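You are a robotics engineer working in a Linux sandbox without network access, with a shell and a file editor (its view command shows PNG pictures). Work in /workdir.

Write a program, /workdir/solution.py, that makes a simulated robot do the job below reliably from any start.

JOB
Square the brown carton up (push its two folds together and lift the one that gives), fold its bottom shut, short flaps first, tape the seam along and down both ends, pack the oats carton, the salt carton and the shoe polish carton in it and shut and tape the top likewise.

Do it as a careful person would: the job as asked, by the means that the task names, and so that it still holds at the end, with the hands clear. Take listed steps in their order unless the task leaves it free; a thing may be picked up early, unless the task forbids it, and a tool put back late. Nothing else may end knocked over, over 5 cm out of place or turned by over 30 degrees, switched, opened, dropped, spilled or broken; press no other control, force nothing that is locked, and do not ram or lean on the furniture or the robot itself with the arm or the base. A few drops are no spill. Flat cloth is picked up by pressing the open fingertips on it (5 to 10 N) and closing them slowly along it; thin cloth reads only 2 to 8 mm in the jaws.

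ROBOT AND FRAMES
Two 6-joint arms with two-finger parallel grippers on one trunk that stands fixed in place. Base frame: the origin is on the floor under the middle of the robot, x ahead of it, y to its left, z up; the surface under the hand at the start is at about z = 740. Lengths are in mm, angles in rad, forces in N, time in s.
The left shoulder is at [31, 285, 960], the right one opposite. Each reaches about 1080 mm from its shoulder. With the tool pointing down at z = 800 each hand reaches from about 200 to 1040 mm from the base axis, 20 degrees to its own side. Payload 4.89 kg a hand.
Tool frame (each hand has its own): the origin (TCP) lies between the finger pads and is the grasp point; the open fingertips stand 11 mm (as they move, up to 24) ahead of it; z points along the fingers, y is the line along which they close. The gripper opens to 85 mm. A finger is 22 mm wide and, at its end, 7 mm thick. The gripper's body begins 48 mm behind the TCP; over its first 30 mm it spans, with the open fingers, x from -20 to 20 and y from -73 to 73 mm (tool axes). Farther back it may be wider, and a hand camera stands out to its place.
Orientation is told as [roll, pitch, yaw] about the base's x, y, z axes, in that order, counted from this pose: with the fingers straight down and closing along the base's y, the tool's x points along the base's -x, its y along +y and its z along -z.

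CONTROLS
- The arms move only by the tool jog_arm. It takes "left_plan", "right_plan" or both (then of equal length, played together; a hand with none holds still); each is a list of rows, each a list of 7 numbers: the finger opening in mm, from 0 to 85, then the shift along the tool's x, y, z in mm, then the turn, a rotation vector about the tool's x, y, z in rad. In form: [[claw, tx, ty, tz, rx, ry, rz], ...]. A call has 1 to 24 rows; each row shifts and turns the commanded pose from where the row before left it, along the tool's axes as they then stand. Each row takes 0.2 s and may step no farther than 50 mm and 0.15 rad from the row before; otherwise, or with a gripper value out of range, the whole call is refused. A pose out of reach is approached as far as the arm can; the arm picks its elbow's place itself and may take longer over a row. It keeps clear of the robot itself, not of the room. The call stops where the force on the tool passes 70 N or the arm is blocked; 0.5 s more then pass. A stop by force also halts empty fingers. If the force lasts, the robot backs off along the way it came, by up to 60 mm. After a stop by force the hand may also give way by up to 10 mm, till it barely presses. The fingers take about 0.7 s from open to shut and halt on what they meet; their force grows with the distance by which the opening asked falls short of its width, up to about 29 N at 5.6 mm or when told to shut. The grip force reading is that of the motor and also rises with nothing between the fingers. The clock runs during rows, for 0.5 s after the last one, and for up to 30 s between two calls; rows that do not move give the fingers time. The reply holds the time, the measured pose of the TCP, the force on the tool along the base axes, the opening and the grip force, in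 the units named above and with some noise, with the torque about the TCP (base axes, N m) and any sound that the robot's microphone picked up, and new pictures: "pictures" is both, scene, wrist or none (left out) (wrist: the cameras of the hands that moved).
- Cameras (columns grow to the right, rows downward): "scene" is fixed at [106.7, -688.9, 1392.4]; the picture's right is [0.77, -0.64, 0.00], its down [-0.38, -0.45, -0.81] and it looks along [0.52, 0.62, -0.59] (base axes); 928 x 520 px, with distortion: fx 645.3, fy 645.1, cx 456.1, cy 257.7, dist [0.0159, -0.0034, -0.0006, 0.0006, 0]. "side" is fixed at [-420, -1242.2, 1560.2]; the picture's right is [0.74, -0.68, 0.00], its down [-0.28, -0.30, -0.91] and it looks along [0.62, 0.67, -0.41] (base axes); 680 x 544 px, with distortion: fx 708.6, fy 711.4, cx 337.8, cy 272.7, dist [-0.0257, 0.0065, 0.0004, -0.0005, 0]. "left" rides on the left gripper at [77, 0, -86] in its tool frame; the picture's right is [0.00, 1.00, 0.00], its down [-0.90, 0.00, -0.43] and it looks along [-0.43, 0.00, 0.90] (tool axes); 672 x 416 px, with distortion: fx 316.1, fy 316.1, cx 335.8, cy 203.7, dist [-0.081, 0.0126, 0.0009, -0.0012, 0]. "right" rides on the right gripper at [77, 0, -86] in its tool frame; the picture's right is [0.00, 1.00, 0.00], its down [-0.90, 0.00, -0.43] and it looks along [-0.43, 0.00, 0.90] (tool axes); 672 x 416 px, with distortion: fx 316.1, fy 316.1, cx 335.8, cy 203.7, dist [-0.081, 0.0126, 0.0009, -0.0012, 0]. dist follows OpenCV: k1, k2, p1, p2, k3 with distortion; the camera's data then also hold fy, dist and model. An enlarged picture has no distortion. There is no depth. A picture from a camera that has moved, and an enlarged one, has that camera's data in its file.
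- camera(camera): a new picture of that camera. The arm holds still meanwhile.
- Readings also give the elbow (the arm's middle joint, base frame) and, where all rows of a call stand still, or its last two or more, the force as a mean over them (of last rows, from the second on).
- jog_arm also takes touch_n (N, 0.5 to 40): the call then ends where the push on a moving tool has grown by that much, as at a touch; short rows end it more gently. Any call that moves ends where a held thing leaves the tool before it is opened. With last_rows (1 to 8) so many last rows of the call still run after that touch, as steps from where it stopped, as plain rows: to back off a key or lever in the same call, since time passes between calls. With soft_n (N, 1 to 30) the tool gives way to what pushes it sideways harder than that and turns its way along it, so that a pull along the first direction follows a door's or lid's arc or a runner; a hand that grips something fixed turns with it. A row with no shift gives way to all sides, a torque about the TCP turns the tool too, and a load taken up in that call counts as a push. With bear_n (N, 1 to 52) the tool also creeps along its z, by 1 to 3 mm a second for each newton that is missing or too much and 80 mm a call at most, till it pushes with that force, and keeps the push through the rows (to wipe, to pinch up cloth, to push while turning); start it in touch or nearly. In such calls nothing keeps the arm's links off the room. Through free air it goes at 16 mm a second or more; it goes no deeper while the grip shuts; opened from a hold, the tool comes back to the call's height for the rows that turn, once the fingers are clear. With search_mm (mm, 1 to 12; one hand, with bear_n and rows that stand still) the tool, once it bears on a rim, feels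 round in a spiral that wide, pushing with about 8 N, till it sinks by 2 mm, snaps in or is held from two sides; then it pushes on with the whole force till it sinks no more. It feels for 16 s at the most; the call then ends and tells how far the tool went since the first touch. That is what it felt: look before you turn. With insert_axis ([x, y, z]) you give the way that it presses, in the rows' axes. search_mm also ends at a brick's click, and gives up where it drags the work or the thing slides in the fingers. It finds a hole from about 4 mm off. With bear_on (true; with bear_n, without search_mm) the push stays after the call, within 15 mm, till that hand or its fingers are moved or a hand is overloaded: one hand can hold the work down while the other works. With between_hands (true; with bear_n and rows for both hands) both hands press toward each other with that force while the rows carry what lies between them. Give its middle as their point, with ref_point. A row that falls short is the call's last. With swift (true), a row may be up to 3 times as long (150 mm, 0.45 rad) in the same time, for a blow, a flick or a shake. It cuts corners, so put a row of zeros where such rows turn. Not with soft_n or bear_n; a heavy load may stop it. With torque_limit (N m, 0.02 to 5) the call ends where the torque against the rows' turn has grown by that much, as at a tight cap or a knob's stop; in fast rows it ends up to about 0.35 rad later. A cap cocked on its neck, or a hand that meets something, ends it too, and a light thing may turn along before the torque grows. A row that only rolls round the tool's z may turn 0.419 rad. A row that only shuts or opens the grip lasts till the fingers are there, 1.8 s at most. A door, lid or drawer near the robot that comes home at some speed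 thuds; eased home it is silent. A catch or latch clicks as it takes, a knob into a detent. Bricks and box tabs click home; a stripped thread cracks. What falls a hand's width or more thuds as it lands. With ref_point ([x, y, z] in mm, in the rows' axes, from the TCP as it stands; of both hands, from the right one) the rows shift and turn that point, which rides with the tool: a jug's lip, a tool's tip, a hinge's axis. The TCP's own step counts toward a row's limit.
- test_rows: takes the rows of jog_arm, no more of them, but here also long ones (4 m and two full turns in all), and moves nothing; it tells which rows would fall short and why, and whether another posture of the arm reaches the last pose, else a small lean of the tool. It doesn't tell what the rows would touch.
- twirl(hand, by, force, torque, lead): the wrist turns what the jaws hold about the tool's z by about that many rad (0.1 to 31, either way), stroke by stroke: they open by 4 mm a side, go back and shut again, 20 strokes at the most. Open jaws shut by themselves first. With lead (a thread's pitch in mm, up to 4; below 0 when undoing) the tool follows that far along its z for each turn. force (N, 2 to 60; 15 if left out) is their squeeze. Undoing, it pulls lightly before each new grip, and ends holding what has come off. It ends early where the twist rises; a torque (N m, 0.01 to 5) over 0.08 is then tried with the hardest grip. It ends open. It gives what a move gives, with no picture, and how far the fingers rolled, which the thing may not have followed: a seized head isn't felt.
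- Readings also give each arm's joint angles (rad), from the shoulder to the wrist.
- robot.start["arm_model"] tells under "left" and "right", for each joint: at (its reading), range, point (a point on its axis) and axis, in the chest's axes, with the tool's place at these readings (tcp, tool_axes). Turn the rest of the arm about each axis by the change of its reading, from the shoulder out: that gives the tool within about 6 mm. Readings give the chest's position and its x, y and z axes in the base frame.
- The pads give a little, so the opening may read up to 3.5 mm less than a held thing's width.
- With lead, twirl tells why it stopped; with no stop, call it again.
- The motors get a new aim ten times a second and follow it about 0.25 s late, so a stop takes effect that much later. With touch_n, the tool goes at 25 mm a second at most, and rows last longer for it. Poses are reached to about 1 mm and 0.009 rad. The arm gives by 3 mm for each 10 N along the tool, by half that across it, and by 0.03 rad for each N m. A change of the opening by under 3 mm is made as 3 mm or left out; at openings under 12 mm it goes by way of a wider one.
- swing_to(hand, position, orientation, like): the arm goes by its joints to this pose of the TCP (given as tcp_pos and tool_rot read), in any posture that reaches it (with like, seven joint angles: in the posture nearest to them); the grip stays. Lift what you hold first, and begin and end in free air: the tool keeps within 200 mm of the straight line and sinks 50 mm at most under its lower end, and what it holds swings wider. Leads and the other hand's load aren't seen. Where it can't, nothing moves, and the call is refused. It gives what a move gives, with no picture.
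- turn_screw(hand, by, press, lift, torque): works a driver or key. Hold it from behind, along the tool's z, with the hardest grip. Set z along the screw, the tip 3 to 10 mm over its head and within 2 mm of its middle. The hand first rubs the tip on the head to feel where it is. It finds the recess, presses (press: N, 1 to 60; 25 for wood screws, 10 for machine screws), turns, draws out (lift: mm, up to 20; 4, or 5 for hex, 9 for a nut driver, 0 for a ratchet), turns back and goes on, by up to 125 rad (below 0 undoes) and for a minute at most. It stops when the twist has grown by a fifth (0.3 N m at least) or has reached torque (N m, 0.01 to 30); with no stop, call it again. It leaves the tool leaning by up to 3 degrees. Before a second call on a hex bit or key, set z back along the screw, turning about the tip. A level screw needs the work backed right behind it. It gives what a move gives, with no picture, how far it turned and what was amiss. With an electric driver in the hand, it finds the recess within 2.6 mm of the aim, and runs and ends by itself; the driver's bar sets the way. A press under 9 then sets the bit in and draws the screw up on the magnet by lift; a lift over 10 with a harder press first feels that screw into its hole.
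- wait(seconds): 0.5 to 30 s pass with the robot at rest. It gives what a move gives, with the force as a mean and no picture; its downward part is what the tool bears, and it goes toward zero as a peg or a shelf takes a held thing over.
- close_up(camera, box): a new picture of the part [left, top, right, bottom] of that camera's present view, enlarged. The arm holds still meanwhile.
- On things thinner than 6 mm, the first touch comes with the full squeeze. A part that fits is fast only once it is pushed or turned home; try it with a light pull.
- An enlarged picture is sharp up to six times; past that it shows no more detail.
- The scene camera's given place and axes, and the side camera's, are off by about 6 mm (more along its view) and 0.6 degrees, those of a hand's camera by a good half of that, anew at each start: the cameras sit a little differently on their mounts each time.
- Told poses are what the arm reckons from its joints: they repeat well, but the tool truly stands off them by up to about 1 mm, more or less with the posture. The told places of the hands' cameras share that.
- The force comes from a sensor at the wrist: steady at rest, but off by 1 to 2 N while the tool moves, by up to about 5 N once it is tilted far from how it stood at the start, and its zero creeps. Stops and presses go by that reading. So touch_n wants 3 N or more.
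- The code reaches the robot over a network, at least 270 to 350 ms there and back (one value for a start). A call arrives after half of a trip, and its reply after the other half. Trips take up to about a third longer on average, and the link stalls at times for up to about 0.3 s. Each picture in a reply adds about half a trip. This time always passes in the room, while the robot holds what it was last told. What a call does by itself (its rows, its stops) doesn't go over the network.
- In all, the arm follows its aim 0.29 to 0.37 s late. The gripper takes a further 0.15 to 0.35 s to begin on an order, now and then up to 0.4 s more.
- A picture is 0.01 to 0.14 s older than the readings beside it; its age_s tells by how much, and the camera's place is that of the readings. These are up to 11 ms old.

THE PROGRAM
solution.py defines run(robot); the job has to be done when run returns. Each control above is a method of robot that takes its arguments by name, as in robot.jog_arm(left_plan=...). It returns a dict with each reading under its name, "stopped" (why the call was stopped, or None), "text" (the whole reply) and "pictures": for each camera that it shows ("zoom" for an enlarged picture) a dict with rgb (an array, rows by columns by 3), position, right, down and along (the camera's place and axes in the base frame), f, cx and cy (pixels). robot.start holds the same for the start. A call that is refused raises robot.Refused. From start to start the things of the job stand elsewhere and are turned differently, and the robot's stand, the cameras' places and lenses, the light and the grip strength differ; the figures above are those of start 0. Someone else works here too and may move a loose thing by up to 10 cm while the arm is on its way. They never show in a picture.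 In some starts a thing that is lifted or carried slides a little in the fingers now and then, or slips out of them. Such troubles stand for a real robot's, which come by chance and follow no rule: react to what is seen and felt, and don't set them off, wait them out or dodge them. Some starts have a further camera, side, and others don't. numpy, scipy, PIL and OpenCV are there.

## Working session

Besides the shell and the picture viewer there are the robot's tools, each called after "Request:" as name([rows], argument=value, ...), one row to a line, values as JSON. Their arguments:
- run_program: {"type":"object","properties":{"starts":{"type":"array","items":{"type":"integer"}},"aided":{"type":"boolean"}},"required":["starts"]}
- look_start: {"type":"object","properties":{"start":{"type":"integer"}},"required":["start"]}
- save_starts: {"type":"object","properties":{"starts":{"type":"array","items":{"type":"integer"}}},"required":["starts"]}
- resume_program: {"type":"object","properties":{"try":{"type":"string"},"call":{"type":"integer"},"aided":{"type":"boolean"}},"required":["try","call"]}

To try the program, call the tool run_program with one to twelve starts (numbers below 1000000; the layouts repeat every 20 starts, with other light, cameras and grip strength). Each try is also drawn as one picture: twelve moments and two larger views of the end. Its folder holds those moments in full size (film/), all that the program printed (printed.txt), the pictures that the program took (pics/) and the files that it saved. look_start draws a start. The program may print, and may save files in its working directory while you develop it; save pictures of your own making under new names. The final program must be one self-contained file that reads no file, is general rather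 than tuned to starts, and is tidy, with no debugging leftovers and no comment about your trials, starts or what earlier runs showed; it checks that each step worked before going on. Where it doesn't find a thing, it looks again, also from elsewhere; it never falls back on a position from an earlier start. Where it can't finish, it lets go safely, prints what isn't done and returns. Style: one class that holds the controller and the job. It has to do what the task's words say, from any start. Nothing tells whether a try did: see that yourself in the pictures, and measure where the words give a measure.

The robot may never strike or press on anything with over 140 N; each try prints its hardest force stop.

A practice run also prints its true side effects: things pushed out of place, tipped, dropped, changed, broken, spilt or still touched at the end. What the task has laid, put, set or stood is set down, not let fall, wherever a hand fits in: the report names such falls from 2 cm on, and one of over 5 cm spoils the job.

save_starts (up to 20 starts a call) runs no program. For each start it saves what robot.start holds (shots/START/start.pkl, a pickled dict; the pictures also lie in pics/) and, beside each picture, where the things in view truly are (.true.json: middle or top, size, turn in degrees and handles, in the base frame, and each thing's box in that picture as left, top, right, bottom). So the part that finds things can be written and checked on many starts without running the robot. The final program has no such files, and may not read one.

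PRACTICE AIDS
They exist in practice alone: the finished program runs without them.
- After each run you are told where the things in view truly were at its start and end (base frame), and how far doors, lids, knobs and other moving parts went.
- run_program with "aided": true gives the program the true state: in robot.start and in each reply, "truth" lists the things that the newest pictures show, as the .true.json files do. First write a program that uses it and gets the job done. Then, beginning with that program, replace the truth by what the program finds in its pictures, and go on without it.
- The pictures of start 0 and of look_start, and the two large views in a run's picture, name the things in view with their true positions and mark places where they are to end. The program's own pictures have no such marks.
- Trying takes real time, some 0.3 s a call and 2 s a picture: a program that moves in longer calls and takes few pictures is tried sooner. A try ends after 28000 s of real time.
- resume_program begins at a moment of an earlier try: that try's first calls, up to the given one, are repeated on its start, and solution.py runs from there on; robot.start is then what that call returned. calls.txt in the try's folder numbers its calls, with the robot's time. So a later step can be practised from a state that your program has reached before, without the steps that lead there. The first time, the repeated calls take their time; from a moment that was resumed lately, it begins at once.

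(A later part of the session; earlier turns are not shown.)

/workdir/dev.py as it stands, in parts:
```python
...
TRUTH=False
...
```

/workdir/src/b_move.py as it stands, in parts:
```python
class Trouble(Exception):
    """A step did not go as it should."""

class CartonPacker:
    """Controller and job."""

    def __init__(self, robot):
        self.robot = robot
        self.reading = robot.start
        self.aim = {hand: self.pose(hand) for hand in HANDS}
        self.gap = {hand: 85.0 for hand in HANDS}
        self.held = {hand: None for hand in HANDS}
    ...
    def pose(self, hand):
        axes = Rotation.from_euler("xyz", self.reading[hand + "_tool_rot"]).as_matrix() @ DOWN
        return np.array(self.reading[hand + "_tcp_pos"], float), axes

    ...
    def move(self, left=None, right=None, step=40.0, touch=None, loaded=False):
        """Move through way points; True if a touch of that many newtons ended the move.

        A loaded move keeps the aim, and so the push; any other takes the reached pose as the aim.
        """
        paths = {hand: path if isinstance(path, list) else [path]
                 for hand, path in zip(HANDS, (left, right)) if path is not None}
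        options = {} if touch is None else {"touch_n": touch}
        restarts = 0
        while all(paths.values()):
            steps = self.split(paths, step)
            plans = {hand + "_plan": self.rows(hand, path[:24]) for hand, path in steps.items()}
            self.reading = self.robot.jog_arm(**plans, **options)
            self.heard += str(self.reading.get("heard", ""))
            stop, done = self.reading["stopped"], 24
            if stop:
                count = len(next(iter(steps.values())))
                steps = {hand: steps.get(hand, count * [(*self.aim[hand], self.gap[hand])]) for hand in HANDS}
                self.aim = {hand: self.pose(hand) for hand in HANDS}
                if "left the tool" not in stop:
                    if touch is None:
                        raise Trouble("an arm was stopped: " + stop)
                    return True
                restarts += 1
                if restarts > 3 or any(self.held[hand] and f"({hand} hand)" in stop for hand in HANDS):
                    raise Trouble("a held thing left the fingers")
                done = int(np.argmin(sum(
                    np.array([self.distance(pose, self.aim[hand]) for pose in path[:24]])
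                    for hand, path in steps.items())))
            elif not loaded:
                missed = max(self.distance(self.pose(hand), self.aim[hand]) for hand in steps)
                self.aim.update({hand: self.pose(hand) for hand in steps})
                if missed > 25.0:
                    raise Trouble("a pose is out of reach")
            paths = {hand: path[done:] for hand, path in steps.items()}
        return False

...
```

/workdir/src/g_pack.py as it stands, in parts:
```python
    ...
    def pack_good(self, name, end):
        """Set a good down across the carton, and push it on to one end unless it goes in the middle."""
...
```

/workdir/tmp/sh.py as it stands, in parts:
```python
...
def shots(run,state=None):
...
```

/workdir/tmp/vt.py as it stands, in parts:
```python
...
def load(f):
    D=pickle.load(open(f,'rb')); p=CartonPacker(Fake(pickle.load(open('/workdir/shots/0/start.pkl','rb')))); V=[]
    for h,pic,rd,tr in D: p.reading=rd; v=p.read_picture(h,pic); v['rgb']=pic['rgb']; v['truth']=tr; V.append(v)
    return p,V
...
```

```bash
cd /workdir && cat src/d_square.py src/e_flaps.py
```

```text
    # ------------------------------------------------------------------ squaring

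    def see_flat(self):
        self.flat = self.search("flat carton", self.find_flat, np.r_[self.flat[:2], self.table])

    def squaring_place(self):
        """The nearest place for the flat carton that leaves room for the fingers at both folds."""
        fingers = np.concatenate([patch(19, 48, (side * (HALF_FLAT + 23), 0)) for side in (1, -1)])
        outline = self.border(HALF_FLAT, 137)
        walls = self.border(HALF_FLAT + 30, 55)

        def cost(change):
            place = self.flat + change
            overhang = self.near_edge + 15 - placed(walls, place[0], place[1], 0.0, place[2])[:, 0].min()
            rubbing = max(self.crowding(self.room, outline, self.flat + part * change, 6.0) for part in (0.3, 0.6, 1))
            return (self.crowding(self.room, fingers, place, 9.0) + rubbing + 3.0 * max(overhang, 0.0)
                    + self.crowding(self.headroom, outline, place, 15.0)
                    + 0.1 * np.hypot(*change[:2]) + 0.3 * abs(change[2]) + 8.0 * change.any())

        shifts = np.arange(-120.0, 121.0, 10.0)
        spins = np.array([0.0, 0.5, 1.0]) * (-90.0 - self.flat[2])
        return self.flat + min((np.array([x, y, spin]) for x in shifts for y in shifts for spin in spins), key=cost)

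    def slide_flat(self, goal):
        """Press on the flat carton with both hands and slide it to a place."""
        def pressing(place, height):
            u = heading(place[2])
            return {hand: tip_at(np.r_[place[:2], self.table + height] + side * 150.0 * u, leaning(side * u), 60.0)
                    for hand, side in zip(HANDS, (-1, 1))}

        self.travel(**pressing(self.flat, 25.0))
        sunk = {hand: self.feel_down(hand, 25.0) for hand in HANDS}
        path = [pressing(place, 25.0) for place in np.linspace(self.flat, goal, 6)]
        self.move(**{hand: [shifted(poses[hand], -(sunk[hand] + 1.5) * Z) for poses in path] for hand in HANDS},
                  step=12.0, loaded=True)
        self.flat = goal

    def feel_down(self, hand, depth):
        """Lower a hand until it touches, and tell how far it sank."""
        start = self.aim[hand]
        if not self.move(**{hand: shifted(start, -depth * Z)}, step=1.5, touch=4.0):
            raise Trouble("nothing was felt under the fingers")
        return start[0][2] - self.aim[hand][0][2]

    def lift_fold(self):
        """Push the two folds together, lift the right one and bend the tube past square."""
        u = heading(self.flat[2])
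        middle = np.r_[self.flat[:2], self.table]
        sides = dict(zip(HANDS, (-u, u)))
        self.travel(**{hand: tip_at(middle + (HALF_FLAT + 9) * out + 70.0 * Z, leaning(out), 60.0, x=-11)
                       for hand, out in sides.items()})
        if self.move(**{hand: shifted(self.aim[hand], -60.0 * Z) for hand in HANDS}, step=5.0, touch=6.0):
            return False
        sunk = {hand: self.feel_down(hand, 18.0) for hand in HANDS}
        if abs(sunk["left"] - sunk["right"]) > 4.0:
            return False
        self.table += 10.0 - np.mean(list(sunk.values()))
        self.move(**{hand: shifted(self.aim[hand], 2.0 * Z) for hand in HANDS})
        if not self.move(**{hand: shifted(self.aim[hand], -16.0 * out) for hand, out in sides.items()},
                         step=1.5, touch=5.0):
            return False
        folds = {hand: self.aim[hand][0] + self.aim[hand][1] @ [-11.0, 0.0, tip_reach(60.0)] for hand in HANDS}
        hinge = folds["right"] - SHORT_WALL * u + 1.5 * Z

        def stop(angle):
            lean = np.interp(angle, [55, 95], [0, 35])
            slide = np.interp(angle, [20, 70], [0, 110]) + min(8.0, 48.0 / angle)
            return tip_at(folds["left"] + slide * u + 22.0 * sin(lean) * Z, leaning(-u, lean), 60.0, x=-11)

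        def lifter(angle):
            fold = hinge + SHORT_WALL * (cos(angle) * u + sin(angle) * Z)
            push = np.clip(48.0 / angle, 2.0, 8.0) * unit(fold - hinge + LONG_WALL * u)
            slide = np.interp(angle, [20, 70], [0, 110])
            lean = np.interp(angle, [0, 50, 95, 135], [0, 12, 44, 56])
            return tip_at(fold - push + slide * u, leaning(u, -lean), 60.0, x=-11,
                          back=np.interp(angle, [50, 95], [9, 14]))

        self.move(left=shifted(self.aim["left"], 8.0 * u), right=shifted(self.aim["right"], -8.0 * u),
                  step=2.0, loaded=True)
        angles = [3, 4, 5, 6, 8, 10, 13, 16, *range(20, 101, 4)]
        self.move(left=[stop(angle) for angle in angles], right=[lifter(angle) for angle in angles], loaded=True)
        away = shifted(stop(100), -20.0 * u + 15.0 * Z)
        self.move(left=[away, shifted(away, -150.0 * u + 220.0 * Z)], loaded=True)
        self.move(right=[lifter(angle) for angle in range(104, 129, 4)], loaded=True)
        self.robot.wait(seconds=3.0)
        self.move(right=[lifter(angle) for angle in range(124, 55, -4)], loaded=True)
        self.move(right=shifted(self.aim["right"], 15.0 * u + 60.0 * Z))
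        middle = hinge + (110.0 - LONG_WALL / 2 + 20.0) * u
        self.carton = {"stance": "lying", "middle": np.r_[middle[:2], self.table + HALF_WIDTH],
                       "yaw": self.flat[2], "shear": 76.0}
        return True

    def square(self):
        for _ in range(4):
            goal = self.squaring_place()
            if np.any(goal != self.flat):
                self.slide_flat(goal)
                self.see_flat()
            if self.lift_fold():
                self.see_carton()
                if self.carton["shear"] > 60.0:
                    return
            self.survey()
        raise Trouble("the carton did not open")

    # ------------------------------------------------------------------ turning the carton

    def work_place(self):
        """Where the carton is shut: in easy reach, wholly on the table and clear of other things."""
        turning = np.concatenate([patch(124, 140), patch(175, 55)])
        standing = patch(165, 90)
        wrist = patch(15, 20, (290, -15))

        def cost(place):
            return (self.crowding(self.room, turning, (*place, -90.0), 10.0)
                    + self.crowding(self.room, standing, (*place, SEAM_YAW), 15.0)
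                    + self.crowding(self.headroom, wrist, (*place, SEAM_YAW), 8.0)
                    + 0.5 * max(self.near_edge + 160.0 - place[0], 0.0)
                    + 5.0 * max(self.near_edge + 125.0 - place[0], 0.0)
                    + 2.0 * max(np.linalg.norm(place - self.shoulder["left"][:2]) - 850.0, 0.0)
                    + 0.3 * abs(place[0] - 600.0) + 0.1 * abs(place[1] + 180.0))

        return np.array(min(((x, y) for x in np.arange(480.0, 741.0, 10.0) for y in np.arange(-360.0, 1.0, 10.0)),
                            key=cost))

    def flanking(self, stations, **options):
        """Move both open hands along the end walls; stations are (middle, yaw, roll, distance out)."""
        paths = {hand: [tip_at(middle + side * out * heading(yaw),
                               turn(heading(yaw), roll) @ leaning(side * heading(yaw), 30.0), 85.0, x=-11)
                        for middle, yaw, roll, out in stations] for hand, side in zip(HANDS, (-1, 1))}
        if options.pop("fly", False):
            return self.travel(**{hand: path[0] for hand, path in paths.items()})
        return self.move(**paths, **options)

    def handle(self, moves):
        """Take the carton between both hands once for each move: a new yaw, and a stance or None."""
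        place = self.work_place()
        heights = {"lying": HALF_WIDTH, "bottom up": HALF_HEIGHT + FLAP, "upright": SHUT}
        self.flanking([(self.carton["middle"] + 70.0 * Z, self.carton["yaw"], 0.0, 160.0)], fly=True)
        for yaw, stance in moves:
            middle, was = self.carton["middle"], self.carton["yaw"]
            roll, tumble = (55.0, 90.0) if stance else (0.0, 0.0)
            stance = stance or self.carton["stance"]
            self.flanking([(middle + 30.0 * Z, was, roll, 155.0), (middle, was, roll, 145.0)])
            free = self.force("right") - self.force("left")
            self.flanking([(middle, was, roll, 119.0)], step=3.0, loaded=True)
            if (self.force("right") - self.force("left") - free) @ heading(was) < 10.0:
                raise Trouble("the carton is not between the hands")
            before, after = heights[self.carton["stance"]], heights[stance]
            lifted = np.r_[place, middle[2] + 10.0]
            path = [(middle + 10.0 * Z + part * (lifted - middle - 10.0 * Z), was + part * (yaw - was), roll, 119.0)
                    for part in np.linspace(0, 1, 9)]
            path += [(np.r_[place, self.table + 10.0 + before * cos(angle) + after * sin(angle)],
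                      yaw, roll - angle, 119.0) for angle in np.arange(6.0, tumble + 1, 6.0)]
            self.flanking(path, step=20.0, loaded=True)
            middle = np.r_[place, self.table + after]
            self.flanking([(middle, yaw, roll - tumble, 119.0), (middle, yaw, roll - tumble, 135.0)],
                          step=3.0, loaded=True)
            self.flanking([(middle, yaw, roll - tumble, 145.0), (middle + 30.0 * Z, yaw, roll - tumble, 155.0)])
            self.carton = {"stance": stance, "middle": middle, "yaw": yaw, "shear": 90.0}
        self.see_carton()

    def stand_bottom_up(self):
        self.handle([(-90.0, "bottom up"), (SEAM_YAW, None)])

    def stand_upright(self):
        self.handle([(-90.0, None), (-90.0, "lying"), (-90.0, "upright"), (SEAM_YAW, None)])

    # ------------------------------------------------------------------ flaps

    def carton_axes(self):
        u = heading(self.carton["yaw"])
        return self.carton["middle"], u, np.cross(Z, u)

    def on_flap(self, out, hinge, angle, radius, aside=0.0):
        """A point on the outer face of the upper flap on one side, and the face's normal."""
        normal = sin(angle) * Z + cos(angle) * out
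        along = cos(angle) * Z - sin(angle) * out
        return (self.carton["middle"] + hinge[0] * out + hinge[1] * Z + radius * along + 2.0 * normal + aside, normal)

    def pushing_flap(self, out, hinge, angle, radius, lean, aside=0.0):
        """Shut fingers with the edge of their tips that leads against a flap's face."""
        point, normal = self.on_flap(out, hinge, angle, radius, aside)
        axes = leaning(out, lean)
        return tip_at(point + 11.0 * abs(axes[:, 0] @ normal) * normal, axes, 0.0)

    def crease_short_flaps(self):
        """Bend both short flaps over at once, so that their pushes cancel."""
        _, u, _ = self.carton_axes()
        sides = dict(zip(HANDS, (-u, u)))

        def bending(angle, out):
            point, _ = self.on_flap(out, SHORT_HINGE, angle, 62.0 if angle <= 90 else 40.0)
            return tip_at(point, leaning(out), 0.0, x=-11 if angle <= 90 else 11)

        self.travel(**{hand: shifted(bending(0, out), 28.0 * out) for hand, out in sides.items()})
        angles = [*range(0, 91, 6), 96, 101]
        self.move(**{hand: [bending(angle, out) for angle in angles] for hand, out in sides.items()},
                  step=8.0, loaded=True)
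        self.move(**{hand: [bending(angle, out) for angle in (90, 75, 60, 45, 35)] for hand, out in sides.items()},
                  step=12.0)
        self.see_carton((55.0, 55.0, 0.0, 0.0), (15.0, 15.0, 6.0, 6.0))

    def fold_long_flap(self, hand, out, start, aside):
        """Press a long flap down by its edge, which does not slide the light carton, and hold it."""
        def edge(angle):
            return tip_at(self.on_flap(out, LONG_HINGE, angle, FLAP, aside)[0], leaning(out, 25.0), 0.0)

        self.travel(**{hand: shifted(edge(start), 14.0 * Z)}, clear=self.carton["middle"][2] - self.table + 200.0)
        path = [edge(angle) for angle in np.arange(start, 66.0, 5.0)]
        path += [self.pushing_flap(out, LONG_HINGE, angle, 75.0, 25.0, aside) for angle in (70, 80, 90)]
        if self.move(**{hand: path}, step=6.0, touch=18.0, loaded=True):
            raise Trouble("a long flap is jammed")

    def release_long_flap(self, hand, out, aside):
        path = [self.pushing_flap(out, LONG_HINGE, angle, 75.0, 25.0, aside) for angle in (70, 50, 35)]
        self.move(**{hand: path + [shifted(path[-1], 70.0 * Z + 40.0 * out + 3.0 * aside)]}, step=25.0)

    def fold_flaps(self):
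        """Fold the short flaps in and the long ones over them; these then keep the short ones down."""
        self.crease_short_flaps()
        _, u, v = self.carton_axes()
        far_long, near_long = self.carton["flaps"][2:]

        def pusher(angle, radius):
            return self.pushing_flap(-u, SHORT_HINGE, angle, radius, 40.0)

        def holder(angle, radius):
            point, _ = self.on_flap(u, SHORT_HINGE, angle, radius, -45.0 * v)
            return tip_at(point - 42.5 * u, leaning(-v), 85.0)

        self.travel(left=shifted(pusher(45, 45.0), 25.0 * Z), right=shifted(holder(45, 62.0), 25.0 * Z))
        self.move(left=pusher(52, 45.0), right=holder(52, 62.0), step=10.0)
        jammed = self.move(left=[pusher(angle, 42.0) for angle in (70, 80, 93)], step=8.0, touch=18.0, loaded=True)
        if jammed or self.move(right=[holder(68, 66.0), holder(80, 75.0), holder(92, 79.5)],
                               step=8.0, touch=18.0, loaded=True):
            raise Trouble("a short flap is jammed")
        self.move(left=shifted(self.aim["left"], -40.0 * u + 80.0 * Z))
        self.fold_long_flap("left", v, far_long, -50.0 * u)
        self.move(right=shifted(self.aim["right"], 130.0 * Z - 60.0 * v))
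        self.release_long_flap("left", v, -50.0 * u)
        self.fold_long_flap("right", -v, near_long, 0.0 * u)
        self.release_long_flap("right", -v, 0.0 * u)
        self.see_carton((80.0, 80.0, 46.0, 46.0), (8.0, 8.0, 12.0, 12.0))
        if min(self.carton["flaps"][2:]) < 30.0:
            raise Trouble("a long flap stands open")
```

```bash
cd /workdir && cat src/f_tape.py src/g_pack.py dev.py t.py mk.sh mv.sh last.sh endpics.sh; cat tmp/sh.py
```

```text
    # ------------------------------------------------------------------ taping

    def gun_pose(self, point, axes, at):
        """The right hand's pose that gives the held gun these axes, with one point of it at a place."""
        origin, held = self.gun_in_hand
        tool = axes @ held.T
        return at - tool @ (origin + held @ point), tool

    def gun_on_table(self, height=0.0):
        return self.gun_pose(np.zeros(3), turn(Z, self.gun[2]), np.r_[self.gun[:2], self.table + GUN_LYING + height])

    def find_held_gun(self, views):
        """The gun's origin and axes in the tool's, for it may have slid or swung between the fingers."""
        position, tool = self.pose("right")

        def holding(values):
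            axes = GUN_HELD @ turn(Y, values[3]) @ turn(Z, values[4])
            return GUN_HELD @ values[:3] - axes @ GUN_GRIP, axes

        def model(values):
            origin, axes = holding(values)
            return position + (origin + gun_faces() @ axes.T) @ tool.T

        values, met = self.fit(views, model, np.zeros(5), [8.0, 1.0, 5.0, 8.0, 1.0], *GUN_KINDS, (30, 18, 10, 5, 3))
        return holding(values) if met > 0.4 else None

    def fetch_gun(self):
        """Take the gun by its handle, from behind, so that it does not droop."""
        for _ in range(4):
            self.gun_in_hand = -GUN_HELD @ GUN_GRIP, GUN_HELD
            middle = placed(GUN_ROLL / 1.6, *self.gun[:2], self.table + GUN_LYING, self.gun[2])
            self.gun = self.search("tape gun", self.find_gun, middle, ("right",), out=200.0, over=340.0)
            self.travel(right=(*self.gun_on_table(90.0), 60.0))
            seen = self.find_gun([self.view("right")])
            if seen is None or np.linalg.norm(seen[:2] - self.gun[:2]) > 12.0:
                continue
            self.move(right=self.gun_on_table(35.0))
            if not self.move(right=self.gun_on_table(), step=4.0, touch=6.0) and 17.0 < self.grip("right", 0.0) < 27.0:
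                self.held["right"] = "gun"
                self.move(right=self.gun_on_table(60.0), step=10.0, loaded=True)
                return
            self.grip("right", 60.0)
            self.move(right=self.gun_on_table(90.0))
        raise Trouble("the tape gun could not be taken")

    def swing_gun(self, goal):
        """Carry the gun to a pose of the hand, high and well to the right of the carton."""
        aside = np.array([self.carton["middle"][0] - 40.0, min(self.carton["middle"][1] - 360.0, -520.0),
                          self.table + 430.0])
        path = self.flight("right", (aside, goal[1]), aside[2])[:-1]
        self.move(right=path + [(np.r_[goal[0][:2], max(goal[0][2], aside[2])], goal[1]), goal], step=30.0)

    def put_gun_back(self):
        self.swing_gun(self.gun_on_table(40.0))
        self.move(right=self.gun_on_table(10.0), step=10.0)
        self.move(right=self.gun_on_table(-6.0), step=1.5, touch=4.0)
        self.held["right"] = None
        self.grip("right", 60.0)
        self.move(right=shifted(self.aim["right"], 90.0 * Z), step=15.0)

    def roller_at(self, along, height, tilt):
        """The roller over the seam line, by the carton's top; the tilt leans the handle to the near end."""
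        middle, u, v = self.carton_axes()
        nose = sin(tilt) * u - cos(tilt) * Z
        axes = np.column_stack([nose, np.cross(-v, nose), -v])
        return self.gun_pose(GUN_ROLLER, axes, middle + along * u + (SHUT + height) * Z)

    def press(self, hand, pose, direction, free, wanted, give, depth=0.0):
        """Press on the carton with the wanted force; gives the depth for pose(depth) that does it."""
        for _ in range(10):
            self.move(**{hand: pose(depth)}, step=3.0, loaded=True)
            lack = wanted + (self.steady_force(hand) - free) @ direction
            if abs(lack) < 0.15 * wanted:
                return depth
            depth += give * lack
        raise Trouble("the carton is not where it was seen")

    def lay_tape(self):
        """Tape up the far end, along the seam and down the near end, while the left hand holds the carton."""
        middle, u, v = self.carton_axes()
        wall = HALF_LENGTH + 12.5

        def on_flaps(height):
            return tip_at(middle - 75.0 * u + (SHUT + height) * Z, leaning(-u, 25.0), 85.0, x=11)

        def on_top(height):
            return tip_at(middle - 20.0 * u + 70.0 * v + (SHUT + height) * Z,
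                          leaning(turn(Z, 30.0) @ v, 25.0), 0.0, x=11)

        def roll(*stations):
            self.move(right=[self.roller_at(*station) for station in stations], step=5.0, loaded=True)
            if self.reading["right_finger_gap"] > 26.0:
                raise Trouble("the roller has caught on the carton")

        self.travel(left=on_flaps(70.0))
        free = self.steady_force("left")
        self.move(left=on_flaps(0.0), step=5.0, loaded=True)
        self.press("left", lambda depth: on_flaps(-depth), -Z, free, 18.0, 0.6, 10.0)
        self.move(right=[self.roller_at(wall + 30.0, 40.0, -35.0), self.roller_at(wall + 12.0, -52.0, -35.0)], step=20.0)
        free = self.steady_force("right")
        far = wall - self.press("right", lambda depth: self.roller_at(wall - depth, -52.0, -35.0), -u, free, 6.5, 1.1)
        roll((far, -12, -35), (far + 10, -10, -35), (far + 10, 6, -30), (far + 2, 19, -20), (104, 19, -20))
        free = self.steady_force("right")
        top = 12.5 - self.press("right", lambda depth: self.roller_at(104.0, 12.5 - depth, -20.0), -Z, free, 9.0, 0.55)
        roll((40, top, -20))
        self.move(left=[on_flaps(30.0), shifted(on_top(40.0), -50.0 * u + 20.0 * v), on_top(12.0)], step=25.0)
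        self.press("left", lambda depth: on_top(-depth), -Z, self.steady_force("left"), 18.0, 0.3, 4.0)
        roll((-102, top, -20))
        roll((-106, top + 9, -20), (-130, top + 9, 10), (-142, top - 2, 45), (-144, -12, 65))
        free = self.steady_force("right")
        near = self.press("right", lambda depth: self.roller_at(depth - wall, -12.0, 65.0), u, free, 6.5, 0.8) - wall
        roll((near, -52, 65))
        self.heard = ""
        for tilt in (45, 38, 33, 28, 23):
            if "snap" not in self.heard:
                roll((near - 2, -52, tilt))
        self.move(right=self.roller_at(near - 50.0, -45.0, 35.0), step=8.0)
        self.move(left=[on_top(20.0), shifted(on_top(100.0), 150.0 * Y)], step=20.0)
        self.move(right=self.roller_at(near - 50.0, 60.0, 20.0), step=20.0)

    def tape_lies(self):
        """Whether tape shows on both sides of the seam's whole length, and down both ends."""
        middle, u, v = self.carton_axes()
        views = self.look(left=looking(middle - 330.0 * u + 260.0 * Z, middle - 100.0 * u),
                          right=looking(middle + 300.0 * u - 80.0 * v + 300.0 * Z, middle + 100.0 * u))
        seen = self.find_carton(views, self.carton, (90.0,) * 4, (2.0,) * 4)
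        if seen is None:
            return False
        self.carton = seen
        middle, u, v = self.carton_axes()

        def taped(view, spots):
            return np.all([self.sample(view, spots + 10.0 * side, "warmth")
                           - self.sample(view, spots + 50.0 * side, "warmth") > 0.15 for side in (v, -v)], axis=0)

        seam = middle + SHUT * Z + np.outer(np.linspace(-110.0, 110.0, 23), u)
        end = middle + np.outer(SHUT - np.linspace(15.0, 45.0, 5), Z)
        return (np.any([taped(view, seam) for view in views], axis=0).all()
                and all(taped(view, end + side * HALF_LENGTH * u).all() for view, side in zip(views, (-1, 1))))

    def tape(self):
        for _ in range(3):
            self.fetch_gun()
            self.swing_gun(self.roller_at(190.0, 100.0, -20.0))
            self.gun_in_hand = self.find_held_gun([self.view("right")]) or self.gun_in_hand
            self.see_carton(self.carton["flaps"], (8.0,) * 4, ("left",))
            self.lay_tape()
            self.put_gun_back()
            if self.tape_lies():
                return
        raise Trouble("the tape does not lie along the seam and down both ends")

    # ------------------------------------------------------------------ packing

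    def take_good(self, name, beyond):
        """Grip a good across its width, a little beyond its middle as seen from the hand's camera."""
        length, width, height = GOODS[name][0]
        for _ in range(4):
            place = self.goods[name]
            place = self.goods[name] = self.search(
                name + " carton", lambda views: self.find_good(views, name, place),
                np.r_[place[:2], self.table + height], ("left",), out=110.0, over=330.0)
            yaw = min(place[2] + np.array([0.0, 180.0]), key=lambda yaw: (
                self.crowding(self.headroom, patch(20, 25, (80, 0)), (*place[:2], yaw), 10.0)
                + 0.1 * abs(wrap(yaw - 160.0))))

            def grasp(place, rise):
                side = heading(wrap(place[2], yaw, 180.0))
                return np.r_[place[:2], self.table + 27.0 + rise] - beyond * side, leaning(side), width + 19.0

            self.travel(left=grasp(place, 120.0))
            seen = self.find_good([self.view("left")], name, place)
            if seen is None or np.linalg.norm(seen[:2] - place[:2]) > 12.0:
                self.goods[name] = place if seen is None else seen
                continue
            self.move(left=grasp(seen, height))
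            if not self.move(left=grasp(seen, 0.0), step=4.0, touch=6.0):
                if self.grip("left", width - 5.0) < width + 3.0 and self.reading["left_grip_force"] > 4.0:
                    self.held["left"] = name
                    return
            self.grip("left", width + 19.0)
            self.move(left=shifted(self.aim["left"], 100.0 * Z))
        raise Trouble(f"the {name} carton could not be taken")

    def inside(self, along, across, height):
        """The left hand in the open carton, so high over its floor; it leans where it would not reach."""
        middle, u, v = self.carton_axes()
        spot = np.r_[middle[:2], self.table + FLOOR + 27.0] + along * u + across * v
        lean = np.clip(self.stretch("left", (spot, leaning(v)))[0] - 790.0, 0.0, 40.0) / 4
        return self.within_reach("left", (spot + (height - 27.0) * Z, turn(v, -lean) @ leaning(v)), 830.0)

    def pack_good(self, name, end):
        """Set a good down across the carton, and push it on to one end unless it goes in the middle."""
        self.see_carton()
        self.take_good(name, 14.0)
        along = 38.0 * end
        self.travel(left=self.inside(along, -19.0, 232.0), clear=245.0)
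        self.view("left")
        if self.move(left=self.inside(along, -19.0, 41.0), step=5.0, touch=6.0):
            raise Trouble(f"the {name} carton does not go in")
        self.feel_down("left", 26.0)
        self.held["left"] = None
        self.grip("left", GOODS[name][0][1] + 12.0)
        self.move(left=self.inside(along, -19.0, 80.0), step=15.0)
        if end:
            self.move(left=(*self.inside(-16.0 * end, -14.0, 80.0), 0.0), step=10.0)
            self.move(left=[self.inside(-16.0 * end, -14.0, 38.0), self.inside(44.0 * end, -14.0, 38.0)],
                      step=5.0, touch=8.0)
            self.move(left=self.inside(25.0 * end, -19.0, 80.0), step=15.0)
        self.move(left=[self.inside(0.0, -19.0, 100.0), self.inside(0.0, -19.0, 232.0)], step=20.0)
        self.move(left=(*self.inside(0.0, -19.0, 260.0), 85.0))
        self.view("left")

    def pack(self):
        for name, end in (("oats", -1), ("salt", 1), ("shoe polish", 0)):
            self.pack_good(name, end)

import pickle
TRUTH=False
np.set_printoptions(precision=1,suppress=True,linewidth=220)
def tsum(r):
    t=r.get('truth') or []
    if isinstance(t,dict): t=t['things']
    T={x['name']:x for x in t}; o=''
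    P=lambda n:np.array(T['brown carton'+n]['centre'],float)
    for a,b in((' left wall',' right wall'),('',' back wall')):
        if 'brown carton'+a in T and 'brown carton'+b in T: o+='c%s '%((P(a)+P(b))/2); break
    if 'brown carton' in T: o+='y%s t%s '%(T['brown carton']['yaw'],T['brown carton']['tilt'])
    for n in sorted(T):
        if n.startswith('brown carton ') and 'now' in T[n] and abs(T[n]['now'])>1.5: o+=''.join(x[0] for x in n.split()[2:4])+'=%.0f '%T[n]['now']
    return o,T
class Spy:
    """robot wrapper: counts calls, logs moves to a file"""
    def __init__(s,r): s.r=r; s.start=r.start; s.n=0; s.f=open('moves.txt','w'); s.truth={}; s.was={}
    def __getattr__(s,k):
        def f(**a):
            o=getattr(s.r,k)(**a); s.n+=1; s.last=o
            import inspect; st=[x.function for x in inspect.stack()[1:6] if x.function not in('move','flanking','run','<listcomp>','<dictcomp>','work','steady_force')]
            t='%d %s %s'%(s.n,k[:3],'<'.join(st[:2]))
            if k=='jog_arm':
                for h in HANDS:
                    if h+'_plan' in a: t+=' | %s%s F%s g%.0f/%.0f'%(h[0],np.array(o[h+'_tcp_pos']).round().astype(int),np.array(o[h+'_ft_force']),o[h+'_finger_gap'],o[h+'_grip_force'])
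                if o['stopped']: t+=' STOP '+o['stopped'][11:58]
                if TRUTH: t+=' '+tsum(o)[0]
                t+=''.join(' %s=%s'%(x,o[x]) for x in o if 'sound' in x or 'hear' in x)
            elif k=='wait': t+=' mean l%s r%s %s'%(np.array(o['left_ft_force']),np.array(o['right_ft_force']),o.get('heard',''))
            else: x,T=tsum(o); s.truth.update(T); t+=' '+x
            for n,x in tsum(o)[1].items():
                if n in('oats carton','salt carton','shoe polish carton','red tape gun'):
                    q=np.r_[x['centre'],x['yaw'],x.get('tilt',0)]
                    if n not in s.was or abs(q-s.was[n]).max()>2.5: t+=' @%s%s'%(n[:4],q.round().astype(int)); s.was[n]=q
            s.f.write(t+'\n'); s.f.flush(); return o
        return f
class Dev(CartonPacker):
    def view(s,h):
        r=s.robot.camera(camera=h); s.shots.append((h,r['pictures'][h],{k:v for k,v in s.reading.items() if k not in('pictures','truth')},r.get('truth'),s.robot.n))
        return s.read_picture(h,r['pictures'][h])
    def fit(s,*a):
        r=CartonPacker.fit(s,*a); s.met=r[1]; return r
    def see_carton(s,*a,**k):
        CartonPacker.see_carton(s,*a,**k); c=s.carton
        print(s.robot.n,'see',c['stance'],c['middle'],'y%.1f sh%.0f'%(c['yaw'],c['shear']),c['flaps'],'met %.2f'%s.met,'|',tsum({'truth':list(s.robot.truth.values())})[0],file=s.robot.f)
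    def tape_lies(s):
        r=CartonPacker.tape_lies(s); print('  tape',s.robot.n,r); return r
def ends(p):
    m,u,v=p.carton_axes()
    p.look(left=looking(m-330*u+260*Z,m-100*u),right=looking(m+300*u-80*v+300*Z,m+100*u))
KEEP=lambda p:{k:v for k,v in p.__dict__.items() if k not in('robot','reading','shots')}
def run(robot):
    p=Dev(Spy(robot)); p.shots=[]
    if RESUME:
        p.__dict__.update(pickle.load(open(RESUME,'rb'))); p.robot.n=p.n
    try:
        for i,name in enumerate(STEPS):
            name(p) if callable(name) else getattr(p,name)()
            p.n=p.robot.n; print(getattr(name,'__name__',name),p.n,end='; '); pickle.dump(KEEP(p),open('state%d.pkl'%p.n,'wb'))
    except Trouble as e:
        import traceback; print('FAILED',p.robot.n,e,[x.name for x in traceback.extract_tb(e.__traceback__)][1:])
    finally: pickle.dump(p.shots,open('shots.pkl','wb'))
RESUME='/workdir/runs/039_start46/state64.pkl'; TRUTH=True
STEPS=['tape','stand_upright','pack','fold_flaps','tape']
#!/bin/bash
cat src/*.py "$@" > solution.py; python lint.py
#!/bin/bash
# mv.sh RUN FROM TO [full]
awk -v a=$2 -v b=$3 '$1>=a && $1<=b' runs/$1/moves.txt | grep -v ' cam ' | sed -E 's/ t[0-9]+ / /; s/[blr]w=[0-9]+ //g; s/<(lay_tape|tape|pack_good|pack|fold_flaps|<module>)//; s/ jog//; s/STOP [^:]*: the force on the[a-z ]*/TOUCH /; s/ +/ /g; s/\[ /[/g' | { [ -z "$4" ] && sed -E 's/[a-z][bt]=[-0-9]+ //g' || cat; } | cut -c1-170
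#!/bin/bash
d=$(ls -d runs/* | tail -1); echo $d; cat $d/printed.txt | cut -c1-230; [ -n "$1" ] && tail -n +$1 $d/moves.txt | head -${2:-100} | cut -c1-200
#!/bin/bash
python - "$@" <<'P'
import cv2,glob,sys,numpy as np
f=sum([sorted(glob.glob(f'runs/{r}/pics/*.png'))[-2:] for r in sys.argv[1:]],[])
cv2.imwrite('tmp/m.png',np.hstack([cv2.resize(cv2.imread(x)[30:300,210:470],None,fx=1.3,fy=1.3,interpolation=cv2.INTER_CUBIC) for x in f]))
P
"""offline: load shots.pkl of a run + a state pickle"""
import sys; sys.path[:0]=['/workdir/tmp']
from vt import *
def shots(run,state=None):
    D=pickle.load(open(f'/workdir/runs/{run}/shots.pkl','rb'))
    st=pickle.load(open('/workdir/shots/0/start.pkl','rb'))
    p=CartonPacker(Fake(st))
    if state: p.__dict__.update(pickle.load(open('/workdir/runs/'+state,'rb')))
    V={}
    for h,pic,rd,tr,n in D:
        p.reading=rd; v=p.read_picture(h,pic); v['rgb']=pic['rgb']; v['reading']=rd
        if isinstance(tr,dict): tr=tr['things']
        v['truth']={x['name']:x for x in tr or []}; V[n]=v
    return p,V
```

```bash
cd /workdir && ./mv.sh 041_start46 80 125; echo; ./mv.sh 041_start46 185 200 full; tail -5 runs/041_start46/calls.txt | cut -c1-400; cat runs/041_start46/printed.txt | cut -c1-400; ls runs/041_start46
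```

```text
80 travel | l[554 -142 1014] F[-0.2 0.1 -0.4] g85/0 c[600.5 -190.5 876. ] y-45.0 
81 wai lay_tape mean l[-0.3 0.2 -0.3] r[-0.8 -1.1 -2.7] 
82 lay_tape | l[554 -143 950] F[1.7 -1.1 10.3] g87/4 c[601.5 -190. 876. ] y-45.0 
83 press | l[554 -143 941] F[1.8 -0.9 11.5] g88/4 c[601. -190. 876.] y-45.0 
84 wai press mean l[1.8 -1.1 11.5] r[-0.8 -1.2 -2.8] 
85 press | l[555 -143 940] F[1.3 -0.4 17.3] g88/5 c[601. -190.5 876. ] y-45.0 
86 wai press mean l[1.3 -0.4 17.3] r[-0.7 -1.2 -3. ] 
87 lay_tape | r[799 -393 1016] F[-0.4 -1.7 -2.4] g22/40 c[600.5 -190.5 876. ] y-45.0 @red [792 -381 965 134 90]
88 wai lay_tape mean l[1.1 -0.6 17.3] r[-0.2 -1.5 -2.3] 
89 press | r[791 -383 1016] F[-0.7 -1.5 -3.1] g22/40 c[600.5 -190.5 876. ] y-45.0 @red [784 -371 965 134 90]
90 wai press mean l[1.2 -0.5 17.3] r[-0.8 -1.6 -3.2] 
91 press | r[787 -379 1017] F[3.6 -5.6 -2.4] g22/40 c[600.5 -190.5 876.5] y-45.0 @red [780 -368 965 134 90]
92 wai press mean l[0.4 -0.2 17.6] r[3.7 -5.2 -2.5] 
93 press | r[786 -379 1017] F[4.2 -6.2 -2.2] g22/40 c[600.5 -190.5 876.5] y-45.0 
94 wai press mean l[0.2 0.2 17.8] r[4.1 -6.2 -2.6] 
95 roll | r[768 -360 1104] F[-0.6 -1.2 -2.9] g22/40 c[600.5 -190.5 876. ] y-45.0 heard=rip, rip @red [767 -355 1051 134 90]
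96 roll | r[740 -332 1117] F[-0.9 -1.4 -3.5] g22/39 c[600.5 -190.5 876. ] y-45.0 @red [742 -329 1064 134 90]
97 wai lay_tape mean l[0.5 -0.3 17.4] r[-1. -1.5 -3.6] 
98 press | r[739 -332 1111] F[-0.7 -1.1 0.1] g22/40 c[600.5 -190.5 876. ] y-45.0 @red [742 -329 1058 134 90]
99 wai press mean l[0.5 -0.3 17.2] r[-0.6 -1.2 0.5] 
100 press | r[740 -333 1110] F[-0.3 -1.3 4. ] g22/40 c[600.5 -190.5 876. ] y-45.0 heard=rip
101 wai press mean l[0.8 -0.4 17.1] r[-0.5 -1.2 4.3] 
102 roll | r[694 -286 1110] F[0.2 -1.9 4.5] g22/40 c[600.5 -190.5 876. ] y-45.0 heard=rip, rip @red [696 -283 1056 134 90]
103 lay_tape | l[562 -134 978] F[-0.4 0.1 -0.2] g0/32 STOP row 4 (left hand): the held thing left the tool c[600.5 -190.5 876. ] y-45.0 
104 lay_tape | l[638 -127 968] F[0.2 -0.6 -0.4] g0/32 | r[695 -287 1110] F[-0.5 -1.6 3.8] g22/40 c[600.5 -190.5 876. ] y-45.0 
105 wai lay_tape mean l[0.4 -0.3 0. ] r[-0.5 -1.5 3.8] 
106 press | l[638 -127 955] F[-0.6 -0.3 6.4] g0/30 c[600.5 -190. 876. ] y-45.0 
107 wai press mean l[-0.4 -0.1 6.4] r[-0.4 -1.4 3.6] 
108 press | l[638 -127 954] F[-1.6 0.1 12. ] g0/30 c[600.5 -190. 876. ] y-45.0 
109 wai press mean l[-1.7 0. 11.7] r[-0.2 -1.3 3.5] 
110 press | l[638 -127 954] F[-2.2 0.5 15.9] g0/29 c[600.5 -190. 876. ] y-45.0 
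111 wai press mean l[-2.4 0.2 15.9] r[-0.1 -1.4 3.6] 
112 roll | r[613 -204 1110] F[1.4 -3.4 15.2] g22/40 c[600.5 -190. 876. ] y-45.0 heard=rip, rip, rip @red [614 -200 1056 133 90]
113 roll | r[595 -186 1110] F[1.9 -3.5 14.6] g22/39 c[600.5 -190. 876. ] y-45.0 heard=rip @red [597 -183 1056 134 90]
114 roll | r[516 -106 1130] F[-1.1 0.4 2.2] g22/40 c[601. -190. 876.] y-45.0 @red [535 -121 1083 -44 90]
115 roll | r[440 -29 1095] F[-4.6 2.5 1.9] g22/40 c[601.5 -190. 876. ] y-45.0 heard=rip @red [473 -59 1066 -45 90]
116 roll | r[389 22 1012] F[-1.8 -0.1 -0.8] g22/40 c[601.5 -190.5 876. ] y-45.0 @red [429 -13 1009 -45 90]
117 wai lay_tape mean l[-0.8 -0.3 15.7] r[-1.8 -0.1 -0.9] 
118 press | r[392 19 1014] F[-8.6 6.3 1.2] g22/40 c[602.5 -191. 876. ] y-45.0 heard=rip @red [431 -16 1010 -45 90]
119 wai press mean l[3.5 -3.4 14.6] r[-8. 6.1 0.7] 
120 press | r[392 19 1013] F[-5.9 3.5 -0.9] g22/40 c[602.5 -191. 876. ] y-45.0 
121 wai press mean l[3.1 -3. 14.8] r[-5.8 3.6 -1.4] 
122 press | r[392 19 1014] F[-6.1 4. -1.5] g22/40 c[602.5 -191. 876. ] y-45.0 
123 wai press mean l[3.1 -3.2 14.6] r[-6. 4. -1.4] 
124 roll | r[392 19 974] F[-8.2 6.2 0.8] g22/40 c[603. -191. 876.] y-45.0 heard=rip @red [432 -16 970 -45 90]
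125 roll | r[424 -13 1021] F[-2.9 1.8 -2.7] g22/40 c[603. -191. 876.] y-45.0 @red [460 -45 999 -45 90]

185 pack_good | l[590 -203 1009] F[-0.2 -0.1 -1. ] g85/0 c[601. -189. 792.] y-45.0 bb=90 fb=90 lb=90 rb=90 
187 travel<look | l[446 -30 1157] F[0.5 -0.6 -0.9] g85/0 | r[445 -347 1157] F[-0.6 0.1 0.7] g85/0 c[601. -189. 792.] y-45.0 lb=90 
189 see upright [603.6 -188.9 793.1] y-44.3 sh89 [1.4 -0.3 0.6 0.2] met 0.97 | c[601. -189. 792.] y-45.0 bb=90 fb=90 lb=90 rb=90 
190 travel<look | l[823 56 1027] F[-0.1 -0.3 -0.1] g85/0 c[601. -189. 792.] y-45.0 fb=90 
192 travel<take_good | l[850 48 887] F[-0.3 0.3 -0.8] g71/0 c[601. -189. 792.] y-45.0 fb=90 lb=90 rb=90 
194 take_good | l[849 44 804] F[-0.4 0.6 0.1] g71/0 c[601. -189. 792.] y-45.0 fb=90 lb=90 rb=90 
195 take_good | l[850 46 768] F[0.1 0. -0.3] g71/0 c[601. -189. 792.] y-45.0 fb=90 lb=90 rb=90 
196 grip<take_good | l[850 46 768] F[0.1 0.2 -0.2] g52/23 c[601. -189. 792.] y-45.0 fb=90 lb=90 rb=90 
197 travel | l[843 47 932] F[-0.4 0.3 -1. ] g47/0 STOP row 4 (left hand): the held thing left the tool c[601. -189. 792.] y-45.0 fb=90 rb=90 @salt[843 36 758 62 0]
193 497.1 s camera
194 499.3 s jog_arm
195 502.1 s jog_arm
196 504.4 s jog_arm
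197 506.2 s jog_arm
  tape 139 True
tape 139; stand_upright 163; FAILED 197 a held thing left the fingers ['pack', 'pack_good', 'travel', 'move']
calls.txt
film
film.png
moves.txt
pics
printed.txt
shots.pkl
solution.py
state139.pkl
state163.pkl
```

```bash
cd /workdir && grep -o '^[0-9]* \|@salt[^]]*]' runs/041_start46/moves.txt | grep -B1 salt | paste - - - ; python - <<'P'
import pickle
D=pickle.load(open('/workdir/runs/041_start46/shots.pkl','rb'))
h,pic,rd,tr,n=D[-1]
print(n, rd['text'][:1500])
P
cat tmp/ut.py | head -40; cat lint.py
```

```text
65 	@salt[844  33 758  64   0]	--
197 	@salt[843  36 758  62   0]	
193 time_s: 496.8
left_tcp_pos: [849.9, 48.5, 886.7]
left_tool_rot: [0.0, 0.002, 1.129]
left_ft_force: [-0.3, 0.3, -0.8]
left_ft_torque: [-0.04, -0.05, -0.01]
left_finger_gap: 71.1
left_grip_force: 0.0
left_joint angles: [0.284, 1.066, 0.0, 0.597, 1.663, 1.569, 1.415]
left_elbow: [415.0, 308.9, 1164.9]
right_tcp_pos: [445.0, -347.1, 1156.6]
right_tool_rot: [0.0, -0.43, 0.785]
right_ft_force: [0.0, 0.1, 1.1]
right_ft_torque: [-0.05, 0.02, -0.03]
right_finger_gap: 85.3
right_grip_force: 0.0
right_joint angles: [-0.436, -0.506, 0.0, 2.002, 1.651, 1.169, -1.19]
right_elbow: [-124.0, -327.1, 1332.1]
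left joints allow a turn about the tool's z of: [4.363, -1.571]
chest position: [-0.0, -0.1, 960.1]
chest axes: [[1.0, 0.0, -0.0001], [0.0, 1.0, 0.0], [0.0001, 0.0, 1.0]]
from dry import *
class S2(Sim):
    k=0
    def jog_arm(s,**a):
        s.k+=1
        if s.k in(1,4):
            o=Sim.jog_arm(s,**{k:v[:2] for k,v in a.items() if 'plan' in k}); o['stopped']='stopped in row 3 (left hand): the held thing left the tool'; return o
        return Sim.jog_arm(s,**a)
r=S2(); p=r.p=Dry(r)
for d in (-100,-400):
    g=shifted(p.aim['left'],d*Y); p.move(left=g,step=8); print(r.k,p.aim['left'][0]-g[0])
import ast,builtins,symtable,re,sys
src=open('solution.py').read(); g={}; exec(compile(src,'solution.py','exec'),g)
def walk(t):
    for s in t.get_symbols():
        if s.is_global() and s.is_referenced() and s.get_name() not in g and not hasattr(builtins,s.get_name()): print('undefined',s.get_name(),'in',t.get_name())
    for c in t.get_children(): walk(c)
walk(symtable.symtable(src,'solution.py','exec'))
T=ast.parse(src); C=g['CartonPacker']
A=[n for n in ast.walk(T) if isinstance(n,ast.Attribute) and isinstance(n.value,ast.Name) and n.value.id=='self']
st={n.attr for n in A if isinstance(n.ctx,ast.Store)}
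for n in A:
    if n.attr not in st and not hasattr(C,n.attr): print('no attr',n.attr,n.lineno)
import inspect
for n in ast.walk(T):
    if isinstance(n,ast.Call) and n.func in A and hasattr(C,n.func.attr) and not any(isinstance(a,ast.Starred) for a in n.args) and all(k.arg for k in n.keywords):
        f=inspect.getattr_static(C,n.func.attr); k=0 if isinstance(f,staticmethod) else 1
        try: inspect.signature(getattr(C,n.func.attr)).bind(*[0]*(len(n.args)+k),**{x.arg:0 for x in n.keywords})
        except TypeError as e: print('call',n.func.attr,n.lineno,e)
```

```bash
cd /workdir && python - <<'P'
import re
s=open('src/b_move.py').read()
s=s.replace('''class CartonPacker:''','''class Slipped(Trouble):
    """A held thing left the fingers."""


class CartonPacker:''')
s=s.replace('''        restarts = 0
''','''        moved, restarts = list(paths), 0
''')
s=s.replace('''raise Trouble("a held thing left the fingers")''','''raise Slipped("a held thing left the fingers")''')
s=s.replace('''self.aim[hand]) for hand in steps)
                self.aim.update({hand: self.pose(hand) for hand in steps})''','''self.aim[hand]) for hand in moved)
                self.aim.update({hand: self.pose(hand) for hand in moved})''')
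open('src/b_move.py','w').write(s)
s=open('src/g_pack.py').read()
s=s.replace('''            self.pack_good(name, end)
''','''            for _ in range(3):
                try:
                    self.pack_good(name, end)
                    break
                except Slipped:
                    self.held["left"] = None
''')
open('src/g_pack.py','w').write(s)
P
cat > t.py <<'P'
RESUME=None; TRUTH=True
STEPS=['survey','square','stand_bottom_up','fold_flaps','tape','stand_upright','pack','fold_flaps','tape']
P
./mk.sh dev.py t.py; cd tmp && python ut.py
```

```text
2 [ 0. -0. -0.]
6 [ 0. -0. -0.]
```

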